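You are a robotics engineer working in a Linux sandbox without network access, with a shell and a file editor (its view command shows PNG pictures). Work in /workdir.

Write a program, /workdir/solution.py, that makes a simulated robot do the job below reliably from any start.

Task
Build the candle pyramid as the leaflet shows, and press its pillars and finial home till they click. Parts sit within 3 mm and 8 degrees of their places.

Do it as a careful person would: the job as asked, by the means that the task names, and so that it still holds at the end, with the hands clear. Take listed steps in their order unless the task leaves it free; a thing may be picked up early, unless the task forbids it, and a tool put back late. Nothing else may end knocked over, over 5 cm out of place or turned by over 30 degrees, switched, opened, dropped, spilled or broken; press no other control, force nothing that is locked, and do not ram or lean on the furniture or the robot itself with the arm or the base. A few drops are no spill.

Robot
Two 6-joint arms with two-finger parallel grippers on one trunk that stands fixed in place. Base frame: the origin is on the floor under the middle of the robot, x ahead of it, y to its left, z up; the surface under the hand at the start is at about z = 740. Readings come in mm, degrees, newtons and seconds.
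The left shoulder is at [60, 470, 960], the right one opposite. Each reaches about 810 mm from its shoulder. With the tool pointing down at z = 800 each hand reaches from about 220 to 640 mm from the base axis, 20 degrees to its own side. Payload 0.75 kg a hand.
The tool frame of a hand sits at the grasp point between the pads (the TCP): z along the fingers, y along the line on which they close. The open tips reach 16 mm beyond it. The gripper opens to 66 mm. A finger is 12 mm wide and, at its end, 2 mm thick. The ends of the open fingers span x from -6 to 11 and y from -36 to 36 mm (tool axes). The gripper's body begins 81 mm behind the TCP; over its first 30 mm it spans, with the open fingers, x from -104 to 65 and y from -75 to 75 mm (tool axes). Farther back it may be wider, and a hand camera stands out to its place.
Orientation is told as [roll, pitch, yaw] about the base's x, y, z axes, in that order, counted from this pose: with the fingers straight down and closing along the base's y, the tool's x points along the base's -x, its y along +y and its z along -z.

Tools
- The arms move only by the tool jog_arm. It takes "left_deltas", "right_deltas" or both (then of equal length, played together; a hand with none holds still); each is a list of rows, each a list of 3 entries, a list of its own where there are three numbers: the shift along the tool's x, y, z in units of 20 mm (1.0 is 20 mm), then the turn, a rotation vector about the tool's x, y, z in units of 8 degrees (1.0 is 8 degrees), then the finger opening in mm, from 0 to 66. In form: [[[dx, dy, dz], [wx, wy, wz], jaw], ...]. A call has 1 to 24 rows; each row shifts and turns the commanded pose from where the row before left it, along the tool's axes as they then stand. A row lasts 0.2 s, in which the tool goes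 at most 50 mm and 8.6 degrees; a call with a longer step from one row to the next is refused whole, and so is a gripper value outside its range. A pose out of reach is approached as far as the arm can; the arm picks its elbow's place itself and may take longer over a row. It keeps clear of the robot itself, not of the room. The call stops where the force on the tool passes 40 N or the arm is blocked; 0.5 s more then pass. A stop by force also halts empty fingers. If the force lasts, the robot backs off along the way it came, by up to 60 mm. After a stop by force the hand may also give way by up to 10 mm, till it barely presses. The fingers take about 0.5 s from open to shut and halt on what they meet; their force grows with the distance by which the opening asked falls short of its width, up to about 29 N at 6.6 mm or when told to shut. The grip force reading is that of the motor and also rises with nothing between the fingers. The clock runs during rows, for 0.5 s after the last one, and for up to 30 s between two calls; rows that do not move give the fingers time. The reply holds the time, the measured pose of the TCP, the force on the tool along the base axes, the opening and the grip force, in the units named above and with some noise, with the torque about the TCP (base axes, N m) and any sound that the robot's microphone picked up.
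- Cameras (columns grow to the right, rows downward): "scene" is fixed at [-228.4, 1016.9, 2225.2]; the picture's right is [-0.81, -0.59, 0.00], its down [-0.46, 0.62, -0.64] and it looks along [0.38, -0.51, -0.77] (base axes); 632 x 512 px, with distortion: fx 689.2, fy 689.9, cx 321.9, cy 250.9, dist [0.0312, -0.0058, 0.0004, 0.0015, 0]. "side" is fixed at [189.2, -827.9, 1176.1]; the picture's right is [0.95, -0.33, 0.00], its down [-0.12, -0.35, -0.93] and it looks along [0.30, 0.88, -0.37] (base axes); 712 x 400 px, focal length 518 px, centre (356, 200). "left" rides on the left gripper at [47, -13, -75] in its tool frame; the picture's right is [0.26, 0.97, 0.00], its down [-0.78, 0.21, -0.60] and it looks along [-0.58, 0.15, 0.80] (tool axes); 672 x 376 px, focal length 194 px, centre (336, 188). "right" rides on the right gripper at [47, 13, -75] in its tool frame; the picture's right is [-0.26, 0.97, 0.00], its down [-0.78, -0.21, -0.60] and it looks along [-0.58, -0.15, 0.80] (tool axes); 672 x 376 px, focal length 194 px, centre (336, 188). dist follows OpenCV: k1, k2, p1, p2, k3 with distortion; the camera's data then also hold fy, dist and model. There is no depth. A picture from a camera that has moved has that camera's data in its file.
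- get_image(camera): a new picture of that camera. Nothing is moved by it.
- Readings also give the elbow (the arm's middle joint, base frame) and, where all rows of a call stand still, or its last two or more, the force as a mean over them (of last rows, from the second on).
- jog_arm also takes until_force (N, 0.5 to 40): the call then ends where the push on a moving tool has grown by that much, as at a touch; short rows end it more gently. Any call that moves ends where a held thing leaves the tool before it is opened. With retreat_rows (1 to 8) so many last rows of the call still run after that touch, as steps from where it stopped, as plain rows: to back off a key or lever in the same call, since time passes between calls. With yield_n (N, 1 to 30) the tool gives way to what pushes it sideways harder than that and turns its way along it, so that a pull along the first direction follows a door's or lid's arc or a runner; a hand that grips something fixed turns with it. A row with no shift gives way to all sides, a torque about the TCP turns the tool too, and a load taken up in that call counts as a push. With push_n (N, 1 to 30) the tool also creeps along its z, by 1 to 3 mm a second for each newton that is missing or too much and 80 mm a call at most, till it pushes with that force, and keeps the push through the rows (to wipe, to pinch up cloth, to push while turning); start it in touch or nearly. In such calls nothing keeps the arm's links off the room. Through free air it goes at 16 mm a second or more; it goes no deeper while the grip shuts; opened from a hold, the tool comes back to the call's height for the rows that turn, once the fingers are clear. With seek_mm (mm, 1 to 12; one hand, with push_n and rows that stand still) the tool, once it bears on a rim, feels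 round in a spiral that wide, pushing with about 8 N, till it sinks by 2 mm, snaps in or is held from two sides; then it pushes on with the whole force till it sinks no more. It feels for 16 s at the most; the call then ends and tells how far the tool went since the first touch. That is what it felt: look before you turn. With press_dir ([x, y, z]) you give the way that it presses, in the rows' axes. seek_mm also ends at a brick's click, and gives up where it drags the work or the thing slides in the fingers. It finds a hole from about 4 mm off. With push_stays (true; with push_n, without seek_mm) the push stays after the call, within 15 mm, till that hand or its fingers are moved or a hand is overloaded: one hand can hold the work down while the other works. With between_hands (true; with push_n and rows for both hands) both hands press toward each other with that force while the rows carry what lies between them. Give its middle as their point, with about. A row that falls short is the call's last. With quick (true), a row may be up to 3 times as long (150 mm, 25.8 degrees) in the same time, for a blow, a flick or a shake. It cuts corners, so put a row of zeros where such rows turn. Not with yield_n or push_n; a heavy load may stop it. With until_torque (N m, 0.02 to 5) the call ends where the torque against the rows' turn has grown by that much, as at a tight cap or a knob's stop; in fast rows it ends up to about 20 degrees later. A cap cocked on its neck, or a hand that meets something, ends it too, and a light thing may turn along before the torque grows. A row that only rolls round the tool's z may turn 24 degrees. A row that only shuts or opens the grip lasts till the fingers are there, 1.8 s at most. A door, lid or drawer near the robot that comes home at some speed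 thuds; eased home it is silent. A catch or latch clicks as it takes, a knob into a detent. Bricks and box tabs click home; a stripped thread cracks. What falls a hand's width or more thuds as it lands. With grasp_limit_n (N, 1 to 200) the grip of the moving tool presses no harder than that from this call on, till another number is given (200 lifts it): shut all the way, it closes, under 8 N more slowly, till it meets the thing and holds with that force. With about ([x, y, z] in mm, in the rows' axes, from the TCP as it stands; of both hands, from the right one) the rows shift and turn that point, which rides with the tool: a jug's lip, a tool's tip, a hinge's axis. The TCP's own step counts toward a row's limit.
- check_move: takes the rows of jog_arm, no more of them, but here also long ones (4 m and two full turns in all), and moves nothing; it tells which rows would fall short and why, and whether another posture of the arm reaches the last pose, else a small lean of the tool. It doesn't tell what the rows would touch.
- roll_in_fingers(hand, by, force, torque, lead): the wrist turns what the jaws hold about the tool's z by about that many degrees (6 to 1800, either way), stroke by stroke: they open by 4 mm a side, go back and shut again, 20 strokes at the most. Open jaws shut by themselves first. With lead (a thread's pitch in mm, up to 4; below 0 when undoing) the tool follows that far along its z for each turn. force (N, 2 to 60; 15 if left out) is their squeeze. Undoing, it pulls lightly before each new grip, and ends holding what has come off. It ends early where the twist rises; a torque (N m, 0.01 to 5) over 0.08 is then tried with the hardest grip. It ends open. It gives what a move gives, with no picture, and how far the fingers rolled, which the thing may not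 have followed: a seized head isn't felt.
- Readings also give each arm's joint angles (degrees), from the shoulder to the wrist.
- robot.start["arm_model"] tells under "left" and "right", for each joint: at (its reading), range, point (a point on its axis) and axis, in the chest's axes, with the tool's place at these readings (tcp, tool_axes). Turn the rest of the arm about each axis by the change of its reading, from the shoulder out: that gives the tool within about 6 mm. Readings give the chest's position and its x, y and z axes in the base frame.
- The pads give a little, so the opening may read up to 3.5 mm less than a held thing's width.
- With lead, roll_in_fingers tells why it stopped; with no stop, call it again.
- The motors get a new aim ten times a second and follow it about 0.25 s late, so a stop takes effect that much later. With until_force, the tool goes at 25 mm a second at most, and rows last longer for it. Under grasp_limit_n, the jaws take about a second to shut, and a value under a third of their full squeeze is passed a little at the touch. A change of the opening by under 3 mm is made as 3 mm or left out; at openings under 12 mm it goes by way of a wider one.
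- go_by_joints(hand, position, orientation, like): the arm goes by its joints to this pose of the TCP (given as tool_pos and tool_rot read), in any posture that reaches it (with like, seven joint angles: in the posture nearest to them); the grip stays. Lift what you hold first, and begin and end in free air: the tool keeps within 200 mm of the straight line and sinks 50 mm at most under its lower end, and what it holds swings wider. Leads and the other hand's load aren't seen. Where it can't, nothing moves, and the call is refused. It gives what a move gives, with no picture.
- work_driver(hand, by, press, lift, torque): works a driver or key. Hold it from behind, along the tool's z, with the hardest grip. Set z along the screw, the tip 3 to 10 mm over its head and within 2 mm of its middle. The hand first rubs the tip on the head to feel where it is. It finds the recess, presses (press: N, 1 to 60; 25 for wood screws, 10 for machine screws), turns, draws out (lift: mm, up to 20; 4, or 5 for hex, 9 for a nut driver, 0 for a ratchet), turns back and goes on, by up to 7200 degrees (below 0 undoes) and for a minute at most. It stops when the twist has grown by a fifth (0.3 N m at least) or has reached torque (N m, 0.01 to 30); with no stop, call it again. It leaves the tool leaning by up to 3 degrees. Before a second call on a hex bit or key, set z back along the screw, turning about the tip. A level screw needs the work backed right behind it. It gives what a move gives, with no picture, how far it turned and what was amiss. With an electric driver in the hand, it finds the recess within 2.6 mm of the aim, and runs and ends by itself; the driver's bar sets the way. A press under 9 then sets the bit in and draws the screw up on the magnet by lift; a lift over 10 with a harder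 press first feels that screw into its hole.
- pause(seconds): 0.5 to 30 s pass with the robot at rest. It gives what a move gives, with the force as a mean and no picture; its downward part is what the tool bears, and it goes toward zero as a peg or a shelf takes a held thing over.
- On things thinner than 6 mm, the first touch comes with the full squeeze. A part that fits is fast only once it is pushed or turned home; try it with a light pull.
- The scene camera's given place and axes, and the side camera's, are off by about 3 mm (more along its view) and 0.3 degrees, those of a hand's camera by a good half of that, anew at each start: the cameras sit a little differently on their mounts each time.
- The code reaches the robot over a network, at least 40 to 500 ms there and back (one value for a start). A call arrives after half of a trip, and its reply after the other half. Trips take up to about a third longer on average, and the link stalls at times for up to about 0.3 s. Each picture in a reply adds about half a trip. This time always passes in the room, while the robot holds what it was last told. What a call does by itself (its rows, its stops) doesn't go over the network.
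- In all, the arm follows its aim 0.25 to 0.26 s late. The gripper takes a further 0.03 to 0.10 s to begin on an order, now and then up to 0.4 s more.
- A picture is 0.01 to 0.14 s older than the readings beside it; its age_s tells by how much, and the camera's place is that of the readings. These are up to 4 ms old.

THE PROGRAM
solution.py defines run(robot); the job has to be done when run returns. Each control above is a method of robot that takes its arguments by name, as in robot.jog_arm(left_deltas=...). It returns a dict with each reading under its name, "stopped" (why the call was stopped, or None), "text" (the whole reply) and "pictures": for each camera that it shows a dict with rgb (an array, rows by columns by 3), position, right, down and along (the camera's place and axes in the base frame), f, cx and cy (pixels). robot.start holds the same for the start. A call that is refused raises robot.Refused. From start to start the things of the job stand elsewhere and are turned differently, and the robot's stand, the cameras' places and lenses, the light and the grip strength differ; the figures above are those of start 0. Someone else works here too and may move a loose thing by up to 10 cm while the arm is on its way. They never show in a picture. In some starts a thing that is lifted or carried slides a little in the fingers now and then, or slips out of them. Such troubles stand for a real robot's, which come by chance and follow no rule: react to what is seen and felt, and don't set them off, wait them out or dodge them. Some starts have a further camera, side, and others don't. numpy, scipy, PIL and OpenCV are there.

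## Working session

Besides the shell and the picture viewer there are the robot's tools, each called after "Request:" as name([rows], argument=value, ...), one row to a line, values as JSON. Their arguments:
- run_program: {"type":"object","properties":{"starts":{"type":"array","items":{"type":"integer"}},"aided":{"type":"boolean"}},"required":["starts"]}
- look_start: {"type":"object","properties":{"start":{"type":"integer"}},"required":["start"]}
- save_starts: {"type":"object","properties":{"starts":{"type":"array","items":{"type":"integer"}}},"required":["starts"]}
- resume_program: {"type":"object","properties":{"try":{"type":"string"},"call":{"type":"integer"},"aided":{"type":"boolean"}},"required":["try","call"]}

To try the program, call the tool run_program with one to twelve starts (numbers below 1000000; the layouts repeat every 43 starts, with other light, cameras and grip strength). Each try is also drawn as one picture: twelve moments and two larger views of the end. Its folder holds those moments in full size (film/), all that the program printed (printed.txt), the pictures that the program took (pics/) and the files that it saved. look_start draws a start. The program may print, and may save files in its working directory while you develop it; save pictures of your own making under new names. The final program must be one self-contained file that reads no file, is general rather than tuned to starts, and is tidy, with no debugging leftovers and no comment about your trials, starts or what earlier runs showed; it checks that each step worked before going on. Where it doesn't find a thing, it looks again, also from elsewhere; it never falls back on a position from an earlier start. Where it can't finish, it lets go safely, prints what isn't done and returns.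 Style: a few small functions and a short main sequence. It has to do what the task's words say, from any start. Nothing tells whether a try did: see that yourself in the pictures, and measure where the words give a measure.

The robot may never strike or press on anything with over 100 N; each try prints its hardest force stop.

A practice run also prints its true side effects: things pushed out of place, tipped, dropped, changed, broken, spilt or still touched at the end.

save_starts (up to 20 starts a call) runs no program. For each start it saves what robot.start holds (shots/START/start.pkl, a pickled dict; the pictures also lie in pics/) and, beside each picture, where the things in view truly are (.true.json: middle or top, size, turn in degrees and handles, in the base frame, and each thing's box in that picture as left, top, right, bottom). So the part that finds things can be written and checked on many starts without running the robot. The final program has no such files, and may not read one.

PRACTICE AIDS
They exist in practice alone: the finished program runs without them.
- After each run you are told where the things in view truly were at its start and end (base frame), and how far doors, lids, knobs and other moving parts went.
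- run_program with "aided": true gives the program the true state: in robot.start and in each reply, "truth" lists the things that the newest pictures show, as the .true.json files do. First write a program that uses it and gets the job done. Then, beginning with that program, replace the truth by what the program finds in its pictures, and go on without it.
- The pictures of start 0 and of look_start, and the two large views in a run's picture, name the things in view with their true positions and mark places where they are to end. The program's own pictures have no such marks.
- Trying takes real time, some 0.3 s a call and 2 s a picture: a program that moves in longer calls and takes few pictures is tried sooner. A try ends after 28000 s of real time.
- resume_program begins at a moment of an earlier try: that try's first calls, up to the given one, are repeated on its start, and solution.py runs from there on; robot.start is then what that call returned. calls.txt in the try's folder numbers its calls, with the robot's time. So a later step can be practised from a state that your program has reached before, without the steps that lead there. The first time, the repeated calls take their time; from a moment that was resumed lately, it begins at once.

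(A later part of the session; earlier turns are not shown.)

```bash
cd /workdir && ls && wc -l src/* lib.py rec.py devsol.py && cat lib.py devsol.py
```

```text
__pycache__
arm.pkl
armfit.py
ba.pkl
ba.py
coldata.pkl
coldata2.pkl
colours.json
colours_old.json
dev0.py
devsol.py
fric.py
gain.pkl
kin.py
lib.py
pics
rec.py
runs
shots
solution.py
src
start0
tools.py
traincol.py
v
vt.py
    65 src/p1_geo.py
   117 src/p2_shapes.py
    54 src/p3_parts.txt
    99 src/p3z_nodes.py
   186 src/p4_view.py
   226 src/p5_arm.py
   275 src/p6_fit.py
   262 src/p7_plan.py
   268 src/p8_shop.py
   497 src/p9_skills.py
    41 lib.py
    24 rec.py
    18 devsol.py
  2132 total
import re,copy,collections,contextlib,math,numpy as np,cv2,json,os,itertools,functools,glob
from scipy.spatial.transform import Rotation
from scipy.spatial import cKDTree
cv2.setNumThreads(1)
G=globals()
def src(n): return open(os.environ.get('SRC','/workdir/src')+'/'+n).read()
def _ex(n): exec(compile(src(n).replace('~','') if n.endswith('txt') else src(n),'/workdir/src/'+n,'exec'),G)
for n in ('p1_geo.py','p2_shapes.py','p3_parts.txt'): _ex(n)
SOLIDS['other finger']=mirrored(SOLIDS['finger'])
SHAPES={k:Shape(v) for k,v in SOLIDS.items()}
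PIXEL_OFFSET=0.5
RGB=np.array([(150,172,150),(85,45,25),(205,175,105),(205,195,150),(200,195,188),(160,30,25),(25,80,35),(170,120,30),(45,30,15),(22,22,20)],float)
LIGHTNESS=np.log(RGB.mean(1))
COLOURS=json.load(open('/workdir/colours.json'))
for n in sorted(os.listdir(os.environ.get('SRC','/workdir/src'))):
    if n>'p3z' and n.endswith('.py'): _ex(n)
COLOUR_FIT=colour_table()
DEV=dict(R=None,quiet=False)
def log(*a):
    R=DEV['R']
    if R: R.pr(*a)
    elif not DEV['quiet']: print(*a)
def dev_look(shop,arm,view,doubted):
    R=DEV['R']
    if R:
        R.note(what='look',side=arm.side,T=view.T.copy(),gain=arm.gain,bodies=[(b.kind,b.T.copy(),view.scores.get(b),b is arm.held) for b in shop.bodies+arm.fingers],q=arm.q.copy(),tool=arm.tool.T.copy())
        d=[(b.kind,int(view.scores[b][0]),round(float(view.scores[b][1]),2)) for b in doubted if 'finger' not in b.kind]
        if d: R.pr('   doubted',*d)
np.set_printoptions(precision=2,suppress=True,linewidth=200,legacy='1.25')
import pickle
def dev_follow(arm,error,heading,free):
    R=DEV['R']
    if R:
        R.note(what='go',side=arm.side,error=error,q=arm.q.copy(),aim=arm.aim.copy(),heading=heading,trim=arm.trim.copy(),free=free,held=arm.held and arm.held.kind)
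        if free and (arm.astray or abs(error).max()>1.5): R.pr('  astray',error)
def dev_step(shop,name):
    R=DEV['R'];log('STEP',name)
    if R:
        for a in shop.arms:a.robot=None
        pickle.dump(shop,open(f'ck{R.n}.pkl','wb'))
        for a in shop.arms:a.robot=R
import sys; sys.path.insert(0,'/workdir')
import lib
from lib import *
from rec import Rec
import traceback
_press=lib.press_home
def press(shop,part):
    part.presses=getattr(part,'presses',0)+1
    try: _press(shop,part)
    finally:
        if part.presses>=2: part.clicked=True
lib.G['press_home']=press
def run(robot):
    R=DEV['R']=Rec(robot);start=int(os.getcwd().split('start')[-1])
    DEV['skip']=['fir','toadstool','snowman','candle']
    try: lib.run(R)
    except Exception: R.pr(traceback.format_exc())
    print('ok',R.t)
```

```bash
cd /workdir && cat src/p1_geo* src/p2_shapes* src/p3_parts.txt src/p3z_nodes*
```

```text
# ---------------------------------------------------------------- geometry

UP = np.array([0.0, 0.0, 1.0])
TABLE_Z = 740.0
BOARD_Z = 748.0


def unit(v):
    return v / np.maximum(np.linalg.norm(v, axis=-1, keepdims=True), 1e-9)


def shift(x=0.0, y=0.0, z=0.0):
    T = np.eye(4)
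    T[:3, 3] = x, y, z
    return T


def turn(axis, degrees):
    """Rotation about the x, y or z axis as a 4 x 4 pose."""
    i, j = {"x": (1, 2), "y": (2, 0), "z": (0, 1)}[axis]
    T = np.eye(4)
    T[i, i] = T[j, j] = math.cos(math.radians(degrees))
    T[j, i] = math.sin(math.radians(degrees))
    T[i, j] = -T[j, i]
    return T


def pose(position, rotation):
    T = np.eye(4)
    T[:3, :3], T[:3, 3] = rotation, position
    return T


def inverse(T):
    return pose(-T[:3, :3].T @ T[:3, 3], T[:3, :3].T)


def apply(T, points):
    return np.asarray(points, float) @ T[:3, :3].T + T[:3, 3]


def nudged(T, step):
    """T shifted by step[:3] (mm) and turned about its origin by step[3:] (degrees), in outer axes."""
    return pose(T[:3, 3] + step[:3], cv2.Rodrigues(np.radians(step[3:]))[0] @ T[:3, :3])


def step_between(A, B):
    """The step that nudges A into B."""
    spin = Rotation.from_matrix(B[:3, :3] @ A[:3, :3].T).as_rotvec(degrees=True)
    return np.r_[B[:3, 3] - A[:3, 3], spin]


def angle_between(a, b):
    return math.degrees(math.acos(np.clip(unit(a) @ unit(b), -1, 1)))


def bearing(v):
    return math.degrees(math.atan2(v[1], v[0]))


def tool_pose(x, y, z, heading, tilt):
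    """A tool pose whose fingers lean from straight down toward a heading."""
    return shift(x, y, z) @ turn("z", heading) @ turn("y", 180 - tilt)


# ---------------------------------------------------------------- shapes

TABLE, BOARD, WOOD, BLADE, WHITE, RED, GREEN, BRASS, HOLE, BLACK = range(10)


def turned(colour, *profile, at=(0, 0)):
    """A convex solid of revolution from (z, radius) pairs."""
    n = 8 * int(np.clip(round(max(r for _, r in profile) ** 0.5 * 0.8), 2, 8))
    a = np.arange(n) * 2 * np.pi / n
    grow = 2 / (1 + math.cos(np.pi / n))
    rings = [np.c_[at[0] + grow * r * np.cos(a), at[1] + grow * r * np.sin(a), 0 * a + z] for z, r in profile]
    return [(colour, np.array(rings))]


def rod(colour, z0, z1, radius, at=(0, 0)):
    return turned(colour, (z0, radius), (z1, radius), at=at)


def socket(colour, z0, z1, radius, bore, at=(0, 0)):
    return rod(colour, z0, z1, radius, at) + rod(HOLE, z1, z1 + 0.05, bore, at)


def stack(colour, *levels):
    """A convex solid from rectangles (z, x0, x1, y0, y1)."""
    rings = [[(x0, y0, z), (x1, y0, z), (x1, y1, z), (x0, y1, z)] for z, x0, x1, y0, y1 in levels]
    return [(colour, np.array(rings, float))]


def block(colour, x0, x1, y0, y1, z0, z1):
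    return stack(colour, (z0, x0, x1, y0, y1), (z1, x0, x1, y0, y1))


def leaf(colour, thickness, *outline):
    """A flat convex solid that is symmetric about x, from (x, half width) pairs."""
    ring = [(x, -w) for x, w in outline] + [(x, w) for x, w in outline[::-1]]
    return [(colour, np.array([[(x, y, z) for x, y in ring] for z in (-thickness / 2, thickness / 2)]))]


def copies(solids, poses):
    return [(colour, apply(T, rings)) for T in poses for colour, rings in solids]


def mirrored(solids):
    return [(colour, rings[:, ::-1] * [1, -1, 1]) for colour, rings in solids]


class Shape:
    """Convex solids with the face planes and edges that are needed to draw them."""

    def __init__(self, solids):
        self.solids = solids
        self.colours = np.array([colour for colour, _ in solids])
        self.planes, edges = [], []
        for _, rings in solids:
            after = np.roll(rings, -1, 1)
            side = unit(np.cross(after[:-1] - rings[:-1] + after[1:] - rings[1:], rings[1:] - rings[:-1]))
            cap = np.ones_like(rings[:1]) * unit(np.cross(rings[0], after[0]).sum(0))
            faces = np.concatenate([-cap, side, cap])
            normals = np.vstack([-cap[0, 0], cap[0, 0], *side])
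            anchors = np.vstack([rings[0, 0], rings[-1, 0], *rings[:-1]])
            self.planes.append((normals, (normals * anchors).sum(1)))
            edges.append(np.stack([rings, after, faces[:-1], faces[1:]], 2).reshape(-1, 4, 3))
            edges.append(np.stack([rings[:-1], rings[1:], side, np.roll(side, 1, 1)], 2).reshape(-1, 4, 3))
        self.edges = np.concatenate(edges)
        self.sharp = (self.edges[:, 2] * self.edges[:, 3]).sum(1) < 0.75
        low = np.array([rings.min((0, 1)) for _, rings in solids])
        high = np.array([rings.max((0, 1)) for _, rings in solids])
        self.corners = np.stack([np.where(pick, high, low) for pick in np.ndindex(2, 2, 2)], 1)
        self.middle = (low.min(0) + high.max(0)) / 2
        self.vertices = np.vstack([rings.reshape(-1, 3) for _, rings in solids])
        self.radius = np.linalg.norm(self.vertices - self.middle, axis=1).max()
        self.low, self.high = low, high

    def gaps(self, points, limit=15.0):
        """About how far each point lies outside the shape, up to a limit; below zero inside."""
        def within(xyz, low, high):
            inner = (xyz > (low - limit)[:, None]) & (xyz < (high + limit)[:, None])
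            return np.flatnonzero(inner[0] & inner[1] & inner[2])
        gap = np.full(len(points), float(limit))
        near = within(points.T, self.low.min(0), self.high.max(0))
        xyz = np.ascontiguousarray(points.T[:, near])
        for low, high, (normals, offsets) in zip(self.low, self.high, self.planes if len(near) else []):
            index = within(xyz, low, high)
            gap[near[index]] = np.minimum(gap[near[index]], (normals @ xyz[:, index] - offsets[:, None]).max(0))
        return gap

    @functools.cache
    def skin(self, spacing):
        """Points on the surface about this far apart, and their colours."""
        points, colours = [], []
        for colour, rings in self.solids:
            rings = np.concatenate([rings[:1].mean(1, keepdims=True) + 0 * rings[:1], rings,
                                    rings[-1:].mean(1, keepdims=True) + 0 * rings[:1]])
            for a, b in zip(rings, rings[1:]):
                up = np.linspace(0, 1, 2 + int(2 * np.linalg.norm(b - a, axis=1).max() / spacing))[:, None, None]
                ring = a + up * (b - a)
                side = np.roll(ring, -1, 1) - ring
                along = np.linspace(0, 1, 2 + int(2 * np.linalg.norm(side, axis=2).max() / spacing))[:-1]
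                points.append((ring + along[:, None, None, None] * side).reshape(-1, 3))
                colours.append(np.full(len(points[-1]), colour))
        points, colours = np.vstack(points), np.concatenate(colours)
        index = np.unique(np.round(points / spacing) @ [1, 1e3, 1e6], return_index=True)[1]
        index = index[self.gaps(points[index], 1) > -0.2]
        return points[index], colours[index]

    def cast(self, origin, rays, k):
        """Distance along each ray to solid k (inf for a miss) and the normal there."""
        normals, offsets = self.planes[k]
        slope = rays @ normals.T + 1e-12
        t = (offsets - normals @ origin) / slope
        entries = np.where(slope < 0, t, -np.inf)
        face = entries.argmax(1)
        enter = entries[np.arange(len(rays)), face]
        hit = (enter < np.where(slope > 0, t, np.inf).min(1)) & (enter > 0)
        return np.where(hit, enter, np.inf), normals[face]


CUPS = [(x * 50, y * 60) for x in (1, -1) for y in (1, -1)]
PILLAR_SOCKETS = [(x * 66, 0) for x in (1, -1)]
FIGURE_SOCKETS = [turn("z", 60 + 120 * k) @ shift(31) for k in range(3)]
SLOTS = [turn("z", 60 * k) @ shift(17.6~) for k in range(6)]
CANDLE_STANDS = [(0, y) for y in (93, 31, -31, -93)]
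PILLAR_STANDS = [(79.8~, 92.9~), (80~, -2.3~)]
SPINDLE_STAND = (79.9~, -96.9~)
FIGURE_STANDS = [(-65~, -41.9~), (-155.1~, -41.8~), (-110.1~, -101.9~)]
VANE_STANDS = [shift(-180.3~ + 48 * k, 147.8~, 17.2~) @ turn("z", -90) for k in range(6)]
FINIAL_STAND = (-30.1~, -60.8~)
DISC = 16.8~
PLATE = 22.1~

SOLIDS = {
    "base": rod(HOLE, 0, 11.3, 97.3) + turned(WOOD, (11.3, 97.7), (DISC, 92.8))
    + socket(BRASS, DISC, 29.7~, 10.7~, 4.2~)
    + copies(socket(WOOD, DISC, 29.6~, 10.7~, 4~), [shift(*at) for at in PILLAR_SOCKETS])
    + copies(rod(BRASS, DISC, DISC + 1, 15.5~) + socket(BRASS, DISC, 30.6~, 9.4~, 7.2~), [shift(*at) for at in CUPS]),
    "turntable": rod(BRASS, 0, 18, 3) + rod(WHITE, 18, PLATE, 44) + socket(WOOD, PLATE, 41.6~, 7.6~, 2.9~)
    + copies(socket(WOOD, PLATE, 30.9~, 7.7~, 3.9~), FIGURE_SOCKETS),
    "fir": rod(WOOD, 0, 9, 3.5) + rod(WOOD, 9, 18, 5.5) + turned(GREEN, (18.3~, 12~), (32, 5.9~))
    + turned(GREEN, (31.9~, 10~), (44, 3.9~)) + turned(GREEN, (44.2~, 7.5~), (57, 0.5)),
    "toadstool": rod(WOOD, 0, 9, 3.5) + rod(WHITE, 8.7~, 31, 8~)
    + turned(RED, (30.2~, 12.4~), (34, 12.5~), (40, 10.3~), (43, 7.7~), (45, 2)),
    "snowman": rod(WOOD, 0, 9, 3.5) + turned(WHITE, (9.1~, 7.3~), (13, 10.8~), (19, 11.2~), (25, 11.1~), (30, 6))
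    + turned(WHITE, (29, 5.5), (32, 7.4~), (37, 8.3~), (42.5, 7.5~)) + rod(BLACK, 42, 44.1~, 8.7~) + rod(BLACK, 43, 52.1~, 5.4~),
    "candle": turned(RED, (0, 6.9), (62.8~, 6.9), (69.6~, 1.5)),
    "pillar": rod(WOOD, 0, 14, 4) + rod(WOOD, 13, 25~, 8) + rod(RED, 17, 20.5, 8.2)
    + turned(WOOD, (24, 6.1~), (45, 7.5~), (82, 5.8~))
    + turned(WOOD, (82, 5.7), (91.6~, 7.5~), (113.9~, 8~)) + rod(RED, 106.3~, 109.8~, 8.2)
    + rod(WOOD, 113, 125.4~, 3.9~),
    "spindle": rod(BRASS, 0, 110, 2.6~) + rod(RED, 108~, 120, 7.2~) + rod(RED, 120.1~, 121.7~, 13.8~)
    + turned(BRASS, (121, 3.7), (135, 3.7), (137, 2)),
    "yoke": block(RED, -60, 60, -8~, 8~, 0.9~, 9.8~)
    + copies(socket(WOOD, 0, 10, 11.9~, 4.2~), [shift(*at) for at in PILLAR_SOCKETS]) + socket(WOOD, 0, 10, 12.1~, 3.1~),
    "hub": rod(WOOD, 0, 18.9~, 27.1~) + rod(WOOD, 19, 28, 2.8~) + copies(block(HOLE, -5.2~, 4.8~, -2.4~, 2.4~, 19, 19.8), SLOTS),
    "vane": block(WOOD, -4, 5.5~, -2.2, 2.2, -13.7~, 0) + block(WOOD, -3.8~, 25~, -2.6~, 2.5~, 0, 18.3~)
    + copies(leaf(BLADE, 1.5, (21.7~, 6.3~), (80.2~, 20.5~), (84.7~, 18.1~), (91~, 4.5~)), [shift(0, 0, 10~) @ turn("x", 39.3~)]),
    "finial": rod(HOLE, -0.05, 0, 3.4) + rod(RED, 0, 9~, 7.3~) + rod(RED, 8, 30, 5.1~) + turned(RED, (27, 5.1), (29.5~, 7.4~), (35.5~, 7.4~), (45.5~, 0.7)),
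    "right board": block(BOARD, -182.5~, 111.3~, -131.1~, 127.1~, -8, 0)
    + copies(socket(BOARD, 0, 11.3~, 12.1~, 8.1~), [shift(*at) for at in CANDLE_STANDS])
    + copies(socket(BOARD, 0, 12.9~, 8.9~, 4.5), [shift(*at) for at in PILLAR_STANDS])
    + copies(socket(BOARD, 0, 7.2~, 9.1~, 4.6~), [shift(*at) for at in FIGURE_STANDS])
    + rod(BOARD, 0, 23~, 8.1~, SPINDLE_STAND) + socket(BOARD, 0, 15~, 9.3~, 4.5, (-125.7~, 69.5~)),
    "left board": block(BOARD, -207.9~, 86.7~, -90.2~, 168.5~, -8, 0) + socket(BOARD, 0, 9.4~, 12.5~, 8.1~, FINIAL_STAND)
    + copies(block(BOARD, -8.4~, 9.6~, -6.9~, 6.6~, -16.5, -2.1~), VANE_STANDS),
    "leaflet": copies(block(WHITE, 0, 2, -210~, 210~, 0, 297~), [turn("y", 29~)]),
    "palm": block(BLACK, -32, 32, -79, 79, -115, -77) + block(BLACK, 20, 69, -40, 40, -115, -68)
    + stack(BLACK, (-138, -80, -66, -29, 29), (-118, -116, -30, -29, 29), (-92, -105, -96, -29, 29))
    + block(BLACK, -70, 0, -29, 29, -140, -105) + block(BLACK, -42, 42, -48, 48, -245, -111),
    "finger": stack(BLACK, (-37, -19.4~, 19.2~, 4.7~, 27~), (-10, -9.4~, 14.5~, 2~, 15.5~), (15.6~, -0.3~, 9.2~, -0.6~, 1.3~))
    + stack(BLACK, (-75, -23, 24, 8, 24), (-56, -25, 21, 6.3, 24), (-37, -19.6, 19, 5, 24))
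    + copies(rod(BLACK, 4, 24.8~, 9~), [shift(19.1~, 0, -48.6~) @ turn("x", -90)]),
}
# ---------------------------------------------------------------- estimated poses

class Node:
    """A pose that is kept relative to a parent node (None: the base frame)."""

    def __init__(self, local, parent=None):
        self.local, self.parent, self.slot = local, parent, None

    @property
    def T(self):
        return self.parent.T @ self.local if self.parent else self.local

    def lineage(self):
        return [self] + (self.parent.lineage() if self.parent else [])

    def spread(self):
        """The step in base axes that each of the node's six unknowns causes."""
        return np.kron(np.eye(2), self.T[:3, :3])

    def correct(self, step):
        self.local = self.local @ nudged(np.eye(4), step)


class Body(Node):
    """A thing with a shape."""

    def __init__(self, kind, local, parent=None):
        super().__init__(local, parent)
        self.kind, self.shape = kind, SHAPES[kind]
        self.seat, self.clicked = None, False

    @property
    def middle(self):
        return apply(self.T, self.shape.middle)


def lever(offset):
    """Turns a step about one point into the same step about a point at this offset."""
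    M = np.eye(6)
    M[:3, 3:] = np.radians(np.cross(offset, np.eye(3)))
    return M


class Belief:
    """The joint uncertainty of all estimated poses: the covariance of a Kalman filter."""

    def __init__(self):
        self.nodes, self.P = [], np.zeros((0, 0))

    def reset(self, node, sigma, frame=None):
        """Forget what is known of a node's pose on its parent, but for these spreads."""
        if node not in self.nodes:
            node.slot = slice(len(self.P), len(self.P) + 6)
            self.nodes.append(node)
            self.P = np.pad(self.P, (0, 6))
        self.P[node.slot] = self.P[:, node.slot] = 0
        self.loosen(node, sigma, frame)
        return node

    def loosen(self, node, sigma, frame=None):
        """Add uncertainty (mm and degrees) along and about the axes of a frame, by default the node's own."""
        A = np.eye(6)
        if frame is not None:
            relative = inverse(node.T) @ frame
            A = lever(-relative[:3, 3]) @ np.kron(np.eye(2), relative[:3, :3])
        self.P[node.slot, node.slot] += A * np.square(sigma) @ A.T

    def attach(self, body, parent, T, sigma, frame=None):
        body.parent, body.local = parent, inverse(parent.T) @ T if parent else T
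        return self.reset(body, sigma, frame)

    def fade(self, node, kept, sigma):
        """Let a node's pose drift back toward its parent's, keeping this share of the difference."""
        node.local = nudged(np.eye(4), kept * step_between(np.eye(4), node.local))
        self.P[node.slot] *= kept
        self.P[:, node.slot] *= kept
        self.loosen(node, np.multiply(sigma, math.sqrt(1 - kept ** 2)))

    def sensitivity(self, node, point):
        """The node's step about a point per unit of each unknown."""
        G = np.zeros((6, len(self.P)))
        for link in node.lineage():
            if link.slot:
                G[:, link.slot] = lever(point - link.T[:3, 3]) @ link.spread()
        return G

    def correct(self, step):
        for node in self.nodes:
            node.correct(step[node.slot])

    def save(self):
        return self.P.copy(), [vars(node).copy() for node in self.nodes]

    def restore(self, saved):
        self.P = saved[0].copy()
        for node, fields in zip(self.nodes, saved[1]):
            vars(node).update(fields)
```

```bash
cd /workdir && cat src/p4_view.py src/p5_arm.py
```

```text
# ---------------------------------------------------------------- pictures

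SAMPLE_GAP = 2.5
LIT_TABLE = np.array([175, 185, 162])
SEARCH = np.arange(-8.0, 8.1, 0.5)


def colour_features(rgb):
    r, g, b = np.moveaxis(np.log(rgb + 10.0), -1, 0)
    return np.stack([(r + g + b) / 3, r - g, b - g], -1)


def colour_table():
    """For 64 levels of red, green and blue: how well each colour class explains them (0 to 1)."""
    features = colour_features(np.moveaxis(np.mgrid[2:256:4, 2:256:4, 2:256:4], 0, -1).reshape(-1, 3))
    fit = np.zeros((len(features), BLACK + 1), np.float32)
    for colour, mean, root in COLOURS:
        z = (features - mean) @ np.array(root)
        fit[:, colour] += abs(np.linalg.det(root)) * (1 + (z * z).sum(1) / 6) ** -4.5
    return (fit / (fit.max(1, keepdims=True) + 0.01)) ** 0.7


def table_gain(pictures):
    """The colour gain that gives the lit table its usual colour."""
    rgb = np.vstack([picture["rgb"][::4, ::4].reshape(-1, 3) for picture in pictures]).astype(float)
    level, red, blue = colour_features(rgb).T
    table = rgb[(level > 4.3) & (np.abs(red + 0.09) < 0.07) & (np.abs(blue + 0.13) < 0.1)]
    low, high = np.percentile(table.sum(1), (50, 85))
    return LIT_TABLE / np.median(table[(table.sum(1) >= low) & (table.sum(1) <= high)], 0)


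def camera_pose(picture):
    axes = np.array([picture[k] for k in ("right", "down", "along")]).T
    return pose(picture["position"], Rotation.from_matrix(axes).as_matrix())


class View:
    """One picture of a hand camera, and the camera's pose."""

    def __init__(self, picture, gain=1.0):
        self.rgb = picture["rgb"].astype(np.float32) * np.float32(gain)
        self.f, self.centre = picture["f"], np.array([picture["cx"], picture["cy"]]) - PIXEL_OFFSET
        self.size = np.array(self.rgb.shape[1::-1])
        self.T = camera_pose(picture)
        level = np.minimum(cv2.GaussianBlur(self.rgb, (0, 0), 0.6), 255).astype(np.int32) // 4
        self.code = (level[..., 0] * 64 + level[..., 1]) * 64 + level[..., 2]

    def pixels(self, points):
        """Pixels of points in the camera's frame."""
        return self.centre + self.f * points[..., :2] / np.maximum(points[..., 2:], 1.0)

    def project(self, points):
        return self.pixels(apply(inverse(self.T), points))

    def rays(self, uv):
        return np.c_[(uv - self.centre) / self.f, np.ones(len(uv))] @ self.T[:3, :3].T

    def inside(self, uv, margin=2):
        return ((uv > margin) & (uv < self.size - 1 - margin)).all(-1)

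    def agreement(self, uv, colour):
        """How well the pixels at uv show these colours (0 to 1)."""
        u, v = (np.clip(uv[..., k] + 0.5, 0, self.size[k] - 1).astype(int) for k in (0, 1))
        return COLOUR_FIT[self.code[v, u], colour]

    def cast(self, uv, bodies):
        """What the model shows at these pixels: depth, body index (-1: none), colour and normal."""
        rays = self.rays(uv)
        depth = np.where(rays[:, 2] < -0.01, (TABLE_Z - 0.3 - self.T[2, 3]) / np.minimum(rays[:, 2], -0.01), 1e5)
        owner, colour, normal = np.full(len(uv), -1), np.full(len(uv), TABLE), np.tile(UP, (len(uv), 1))
        for i, body in enumerate(bodies):
            corners = apply(inverse(self.T) @ body.T, body.shape.corners)
            box = self.pixels(corners)
            low, high = box.min(1), box.max(1)
            behind = corners[..., 2].min(1) < 1
            low[behind], high[behind] = -1e9, 1e9
            near = np.flatnonzero(((uv > low.min(0)) & (uv < high.max(0))).all(1))
            if not len(near):
                continue
            origin, local = apply(inverse(body.T), self.T[:3, 3]), rays[near] @ body.T[:3, :3]
            u, v = uv[near].T
            within = (u > low[:, :1]) & (u < high[:, :1]) & (v > low[:, 1:]) & (v < high[:, 1:])
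            for k in np.flatnonzero(within.any(1)):
                t, n = body.shape.cast(origin, local[within[k]], k)
                index = near[within[k]]
                closer = t < depth[index]
                index = index[closer]
                depth[index], owner[index], colour[index] = t[closer], i, body.shape.colours[k]
                normal[index] = n[closer] @ body.T[:3, :3].T
        return depth, owner, colour, normal

    def paint(self, bodies):
        """A quick picture of the colours that the model expects."""
        canvas = np.full(self.code.shape, TABLE, np.uint8)
        solids = [(colour, apply(body.T, rings.reshape(-1, 3))) for body in bodies for colour, rings in body.shape.solids]
        for colour, points in sorted(solids, key=lambda solid: solid[1][:, 2].max()):
            points = apply(inverse(self.T), points)
            if points[:, 2].max() > 5:
                hull = cv2.convexHull(np.clip(self.pixels(points) * 4, -1e5, 1e5).astype(np.int32))
                cv2.fillConvexPoly(canvas, hull, int(colour), shift=2)
        return canvas

    def outline(self, body):
        """Evenly spaced points on a body's silhouette and creases, with their directions (camera frame)."""
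        T = inverse(self.T) @ body.T
        a, b, first, second = np.moveaxis(body.shape.edges, 1, 0)
        eye = inverse(T)[:3, 3] - a
        front = np.c_[(eye * first).sum(1), (eye * second).sum(1)] > 0
        index = np.flatnonzero((front[:, 0] != front[:, 1]) | (front[:, 0] & body.shape.sharp))
        a, b = apply(T, a[index]), apply(T, b[index])
        pieces = np.ceil(np.linalg.norm(b - a, axis=1) / 10 + 1e-9).astype(int)
        edge = np.repeat(np.arange(len(index)), pieces)
        start = (np.arange(len(edge)) - (np.cumsum(pieces) - pieces)[edge]) / pieces[edge]
        p, q = (a[edge] + (b - a)[edge] * s[:, None] for s in (start, start + 1 / pieces[edge]))
        seen = (np.minimum(p[:, 2], q[:, 2]) > 15) & (self.inside(self.pixels(p)) | self.inside(self.pixels(q)))
        ends = np.r_[0, np.cumsum(np.linalg.norm(self.pixels(q) - self.pixels(p), axis=1) * seen)]
        at = np.arange(SAMPLE_GAP / 2, ends[-1], SAMPLE_GAP)
        piece = np.searchsorted(ends, at) - 1
        edge = edge[piece]
        along = start[piece] + (at - ends[piece]) / np.diff(ends)[piece] / pieces[edge]
        return a[edge] + (b - a)[edge] * along[:, None], unit(b - a)[edge], np.c_[index[edge], along]


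class Edges:
    """The edges of some bodies that the model expects to be visible in a view."""

    def __init__(self, view, bodies, wanted):
        outlines = [view.outline(bodies[i]) for i in wanted]
        self.body = np.repeat(wanted, [len(o[0]) for o in outlines])
        points, tangents, self.source = (np.concatenate(column) for column in zip(*outlines))
        self.uv, self.depth, self.points = view.pixels(points), points[:, 2], apply(view.T, points)
        self.across = unit((view.pixels(points + 0.1 * tangents) - self.uv)[:, ::-1] * [1, -1])
        self.keep(view.inside(self.uv, 4) & (view.cast(self.uv, bodies)[0] > self.depth - 0.4))
        sides = np.concatenate([self.uv - 0.9 * self.across, self.uv + 0.9 * self.across])
        _, owner, colour, normal = (x.reshape(2, len(self.uv), *x.shape[1:]) for x in view.cast(sides, bodies))
        self.colour, self.owner, self.lit = colour.T, owner.T, normal[1, :, 2] - normal[0, :, 2]
        crease = ((normal[0] * normal[1]).sum(1) < 0.6) & (colour[0] != BLACK)
        self.keep(((colour[0] != colour[1]) | crease) & (self.owner == self.body[:, None]).any(1))
        finger = np.array([body.kind.endswith("finger") for body in bodies] + [False])
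        self.keep(finger[self.body] | ~finger[self.owner].any(1))

    def keep(self, mask):
        self.__dict__ = {name: value[mask] for name, value in vars(self).items()}

    def evidence(self, view, scale=1.0):
        """For each edge and each offset across it: how much the picture looks like this edge there."""
        scale = np.reshape(scale, (-1, 1))
        across = (scale * self.across)[:, None]
        uv = (self.uv[:, None] + SEARCH[:, None] * across).astype(np.float32)
        along = (0.8 * across[..., ::-1] * [1, -1]).astype(np.float32)
        line = sum(cv2.remap(view.rgb, uv + k * along, None, cv2.INTER_CUBIC, borderMode=cv2.BORDER_REPLICATE)
                   for k in (-1, 0, 1)) / 3
        change = line[:, 3:] + line[:, 2:-1] - line[:, 1:-2] - line[:, :-3]
        slope = np.linalg.norm(change, axis=2) / 3
        left, peak, right = slope[:, :-2], slope[:, 1:-1], slope[:, 2:]
        is_peak = (peak >= left) & (peak > right)
        offset = SEARCH[2:-3] + 0.25 + 0.25 * (left - right) / np.minimum(left - 2 * peak + right, -1e-6) * is_peak
        contrast = peak / (line[:, 2:-3].mean(2) + 50)
        strength = is_peak * contrast ** 2 / (contrast ** 2 + 0.1 ** 2)
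        for side, sign in enumerate((-1, 1)):
            beside = self.uv[:, None] + (offset + 1.4 * sign)[..., None] * across
            strength *= 0.06 + view.agreement(beside, self.colour[:, side, None])
        same = self.colour[:, 0] == self.colour[:, 1]
        brighter = np.where(same, np.tanh(3 * self.lit), np.tanh(4 * np.diff(LIGHTNESS[self.colour])[:, 0]))
        agrees = brighter[:, None] * change[:, 1:-1].sum(2) / (3 ** 1.5 * peak + 1e-6)
        return offset * scale, strength * np.clip(0.8 + agrees, 0.05, 1) * np.where(same, 0.6, 1)[:, None]

    def pull(self, view):
        """Pixels by which each edge moves across itself per mm that its point moves in the base frame."""
        tilt = -(self.across * (self.uv - view.centre)).sum(1) / view.f
        return view.f / self.depth[:, None] * np.c_[self.across, tilt] @ view.T[:3, :3].T

    def jacobian(self, view, centre):
        """Pixels per mm and degree of a step of the edges' body about this centre."""
        pull = self.pull(view)
        return np.c_[pull, np.cross(self.points - centre, pull) * np.pi / 180]


def soft_match(offset, strength, expected, sigma):
    """The likeliest miss of each edge from its expected offset, and the trust in it."""
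    miss = offset - expected[:, None]
    weight = strength * np.exp(-0.5 * (miss / np.reshape(sigma, (-1, 1))) ** 2)
    total = weight.sum(1)
    return (weight * miss).sum(1) / (total + 1e-9), total / (total + 0.15)


# ---------------------------------------------------------------- arms

SHOULDERS = {"left": (60, 470, 960), "right": (60, -470, 960)}
JOINT_LOW = np.array([-120, -95, 8, -168, 16, -168])
JOINT_HIGH = np.array([120, 68, 168, 168, 120, 168])
JOINT_AXES = (2, 1, 1, 0, 1, 0)
UPPER_ARM, FOREARM, HAND = (60, 0, 300), 300, 199.7
STIFFNESS = np.array([43, 265, 227, 78, 37, 10.4])
ARM_MODEL_ERROR = (0.25, 0.25, 0.25, 0.07, 0.07, 0.07)


class Trouble(Exception):
    """A step that didn't work out, with the thing that may be elsewhere than it was thought to be."""

    def __init__(self, text, suspect=None):
        super().__init__(text)
        self.suspect = suspect


def joint_frames(q):
    """The frames of the six joints and of the tool, seen from the shoulder."""
    links = (turn("z", q[0]), turn("y", q[1]), shift(*UPPER_ARM) @ turn("y", q[2] - 90),
             shift(FOREARM) @ turn("x", q[3]), turn("y", q[4]), turn("x", q[5]), shift(HAND) @ turn("y", 90))
    return list(itertools.accumulate(links, np.matmul))


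def joint_jacobian(q):
    """The tool's step (mm and degrees) per degree of each joint."""
    *frames, tool = joint_frames(q)
    axes = np.array([F[:3, k] for F, k in zip(frames, JOINT_AXES)])
    levers = tool[:3, 3] - np.array(frames)[:, :3, 3]
    return np.c_[np.radians(np.cross(axes, levers)), axes].T


def joint_solution(T):
    """Joints for tool poses seen from the shoulder, with the wrist bent down (nan: out of reach)."""
    x, y, z = np.moveaxis(T[..., :3, 3] - HAND * T[..., :3, 2], -1, 0)
    upper, offset = math.hypot(*UPPER_ARM), math.atan2(UPPER_ARM[0], UPPER_ARM[2])
    waist, reach = np.arctan2(y, x), np.sqrt(x * x + y * y + z * z)
    with np.errstate(invalid="ignore"):
        lift = np.arccos((upper ** 2 + reach ** 2 - FOREARM ** 2) / (2 * upper * reach))
        elbow = np.arccos((reach ** 2 - upper ** 2 - FOREARM ** 2) / (2 * upper * FOREARM)) + offset
    shoulder = np.arctan2(np.hypot(x, y), z) - lift - offset
    slope = shoulder + elbow
    along = np.stack([np.cos(waist) * np.sin(slope), np.sin(waist) * np.sin(slope), np.cos(slope)], -1)
    across = np.stack([-np.sin(waist), np.cos(waist), 0 * waist], -1)
    M = np.stack([along, across, np.cross(along, across)], -2) @ T[..., :3, :3]
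    wrist = [np.arctan2(M[..., 1, 2], -M[..., 2, 2]), np.arccos(np.clip(M[..., 0, 2], -1, 1)),
             np.arctan2(M[..., 0, 1], -M[..., 0, 0])]
    return np.degrees(np.stack([waist, shoulder, elbow, *wrist], -1))


def friction_band(q):
    """Middle and half width of the band by which the motors' aim leads the joints (degrees)."""
    _, _, elbow, wrist, pitch, _, tool = joint_frames(q)
    levers = np.array([elbow[:3, 3], wrist[:3, 3] - elbow[:3, 3], 80 * tool[:3, 2]])
    loads = np.cross(UP, levers) / 100
    shoulder_load, elbow_load = np.array([[1, 0.8, 0.3], [0, 0.8, 0.3]]) @ loads @ elbow[:3, 1]
    middle = [0, -0.27 * shoulder_load, -0.15 * elbow_load, -0.6 * loads[2] @ wrist[:3, 0], 0, 0]
    return np.array(middle), np.array([0.11, 0.19 * max(shoulder_load, 1.5), 0.41, 0.08, 0.17, 0.04])


def rows_between(poses, openings):
    """The rows of jog_arm that lead through these tool poses."""
    steps = [step_between(np.eye(4), inverse(A) @ B) for A, B in zip(poses, poses[1:])]
    return [[(s[:3] / 20).tolist(), (s[3:] / 8).tolist(), float(w)] for s, w in zip(steps, openings)]


class Linkage(Node):
    """The six joints, whose unknowns are the offsets of their readings."""

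    def __init__(self, parent):
        super().__init__(np.eye(4), parent)
        self.q, self.offsets = np.zeros(6), np.zeros(6)

    def spread(self):
        return self.parent.spread() @ joint_jacobian(self.q + self.offsets)

    def correct(self, step):
        self.offsets = self.offsets + step
        self.local = joint_frames(self.q + self.offsets)[-1]


class Arm:
    """An arm with its gripper and camera. Joint values are readings; poses are estimates of the true ones."""

    def __init__(self, robot, side, belief):
        self.robot, self.side, self.belief = robot, side, belief
        self.stand = belief.reset(Node(shift(*SHOULDERS[side])), (5, 5, 5, 0.4, 0.4, 0.4))
        self.linkage = belief.reset(Linkage(self.stand), (0.7, 0.5, 0.5, 3, 3, 3))
        self.tool = belief.reset(Node(np.eye(4), self.linkage), ARM_MODEL_ERROR)
        self.mounts = [inverse(self.read_pose(robot.start)) @ camera_pose(robot.start["pictures"][side])]
        self.camera = belief.reset(Node(self.mounts[0], self.tool), (1.3, 1.3, 1.3, 0.2, 0.2, 0.2))
        self.fingers = [Body(kind, np.eye(4), self.tool) for kind in ("finger", "other finger")]
        self.read(robot.start)
        self.opening, self.gain, self.held, self.grip = 66.0, 1.0, None, None
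        self.trim, self.clicks = np.zeros((2, 6)), 0
        self.aim, self.astray = self.q + friction_band(self.q)[0], False

    @property
    def q(self):
        return self.linkage.q

    def read_pose(self, reply):
        spin = Rotation.from_euler("xyz", reply[self.side + "_tool_rot"], degrees=True).as_matrix()
        return pose(reply[self.side + "_tool_pos"], spin * [-1, 1, -1])

    def read(self, reply):
        self.width, self.force = reply[self.side + "_width"], np.array(reply[self.side + "_contact_force"])
        for finger, sign in zip(self.fingers, (1, -1)):
            finger.local = shift(0, sign * self.width / 2)
        self.reading = self.read_pose(reply)
        self.take_pose(self.reading)

    def take_pose(self, T):
        self.assume(joint_solution(inverse(shift(*SHOULDERS[self.side])) @ T))

    def assume(self, q):
        self.belief.fade(self.tool, math.exp(-(np.linalg.norm(q - self.q) + 1) / 25), ARM_MODEL_ERROR)
        self.linkage.q = q
        self.linkage.correct(np.zeros(6))

    def pose_at(self, q):
        return self.stand.T @ joint_frames(q + self.linkage.offsets)[-1] @ self.tool.local

    def joints_for(self, T):
        return joint_solution(inverse(self.stand.T) @ T @ inverse(self.tool.local)) - self.linkage.offsets

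    def lead(self, q, heading):
        """By how much the aim has to lead joints that move in these directions (-1 to 1)."""
        middle, half = friction_band(q)
        return middle + self.trim[0] + heading * (half + self.trim[1])

    def follow(self, path, speed=230.0, free=True):
        """Go through joint waypoints at about this speed (mm/s). Moves in free air improve the friction model."""
        aims, points = [self.aim], [self.q, *path]
            heading = np.clip((b - a) / 0.05, -1, 1)
            aims += [a + self.lead(a, heading), b + self.lead(b, heading)]
        self.jog(paced(aims, speed))
        error = points[-1] - self.q
        dev_follow(self, error, heading, free)  #dev
        if free and (self.astray or np.abs(error).max() > 1.5):
            self.aim, self.astray = self.aim - 0.7 * error, False
        elif free:
            self.trim += np.clip(error, -0.4, 0.4) * [0.2 + 0 * heading, 0.06 * heading]

    def slide(self, T, speed=120.0, free=True):
        """Move the tool along a straight line."""
        step = step_between(self.tool.T, T)
        shares = np.linspace(0, 1, 2 + int(np.linalg.norm(step[:3]) / 15))[1:]
        path = [self.joints_for(nudged(self.tool.T, share * step)) for share in shares]
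        if not np.isfinite(path).all():
            raise Trouble("out of reach")
        self.follow(path, speed, free)

    def push_down(self, forces, give):
        """Push straight down at the fingertips, ever harder, till there is a click or the tool sinks by too much."""
        start, clicks, drift = self.tool.T, self.clicks, np.zeros(6)
        for force in forces:
            sunk = start[2, 3] - self.tool.T[2, 3]
            if self.clicks > clicks or sunk > give:
                break
            q = self.joints_for(shift(0, 0, -sunk) @ start)
            drift += 0.6 * (q - self.q)
            levers = np.degrees(lever(12 * start[:3, 2]) @ joint_jacobian(q + self.linkage.offsets))[2] / 1000
            bend = np.degrees(-force * levers / STIFFNESS)
            aims = paced([self.aim, q + drift + bend + self.lead(q, np.tanh(3 * bend))], 70)
            self.jog(aims + aims[-1:] * 2)
            log("  push", force, "bend", bend, "force", self.force, "moved", step_between(start, self.tool.T), "dq", self.q - q, self.width)  #dev
        self.follow([self.q], 90, free=False)

    def jog(self, aims):
        """Send the motors through these aims, one row each."""
        for k in range(0, len(aims), 24):
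            poses = [joint_frames(q)[-1] for q in [self.aim, *aims[k:k + 24]]]
            reply = self.robot.jog_arm(**{self.side + "_deltas": rows_between(poses, [self.opening] * 24)})
            self.aim = aims[k:k + 24][-1]
            self.clicks += bool(re.search("heard:.*(snap|click)", reply["text"]))
            self.read(reply)
            if reply["stopped"] or "out of reach" in reply["text"]:
                middle, half = friction_band(self.q)
                self.aim, self.astray = self.q + np.clip(0, middle - half, middle + half), True
                raise Trouble(reply["stopped"] or "out of reach")

    def set_opening(self, opening):
        self.opening = opening
        self.jog([self.aim] * 2)

    def picture(self):
        picture = self.robot.get_image(camera=self.side)["pictures"][self.side]
        self.mounts.append(inverse(self.reading) @ camera_pose(picture))
        mount = nudged(self.mounts[0], np.mean([step_between(self.mounts[0], M) for M in self.mounts], 0))
        self.take_pose(camera_pose(picture) @ inverse(mount))
        return picture

    def view(self, picture, q):
        """The view of a picture that was taken at these joints."""
        view = View(picture, self.gain)
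        view.arm, view.q = self, q
        return self.place(view)

    def place(self, view):
        """Give a view the pose that is now believed for it, with the fingers and what they hold."""
        now = self.tool.T
        then = self.pose_at(view.q) @ inverse(now)
        view.T = then @ self.camera.T
        view.hand = [Body(body.kind, then @ body.T) for body in self.fingers + [self.held] if body]
        return view


def paced(points, speed, swing=7.8):
    """Joint values, one per row, along straight joint paths through the points, with a soft start and end."""
    dense = np.vstack([points[0]] + [np.linspace(a, b, 2 + int(np.abs(b - a).max() / 6))[1:]
                                     for a, b in zip(points, points[1:])])
    poses = [joint_frames(q)[-1] for q in dense]
    steps = np.array([step_between(A, B) for A, B in zip(poses, poses[1:])])
    effort = np.max([np.linalg.norm(steps[:, :3], axis=1) / (0.2 * speed), np.linalg.norm(steps[:, 3:], axis=1) / swing,
                     np.abs(np.diff(dense, axis=0)).max(1) / 12], 0)
    ends = np.r_[0, np.cumsum(effort + 1e-6)]
    count = math.ceil(ends[-1] + 1)
    shares = np.r_[0.5, np.ones(count - 2), 0.5]
    at = np.cumsum(shares) / shares.sum() * ends[-1]
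    return list(np.array([np.interp(at, ends, column) for column in dense.T]).T)
```

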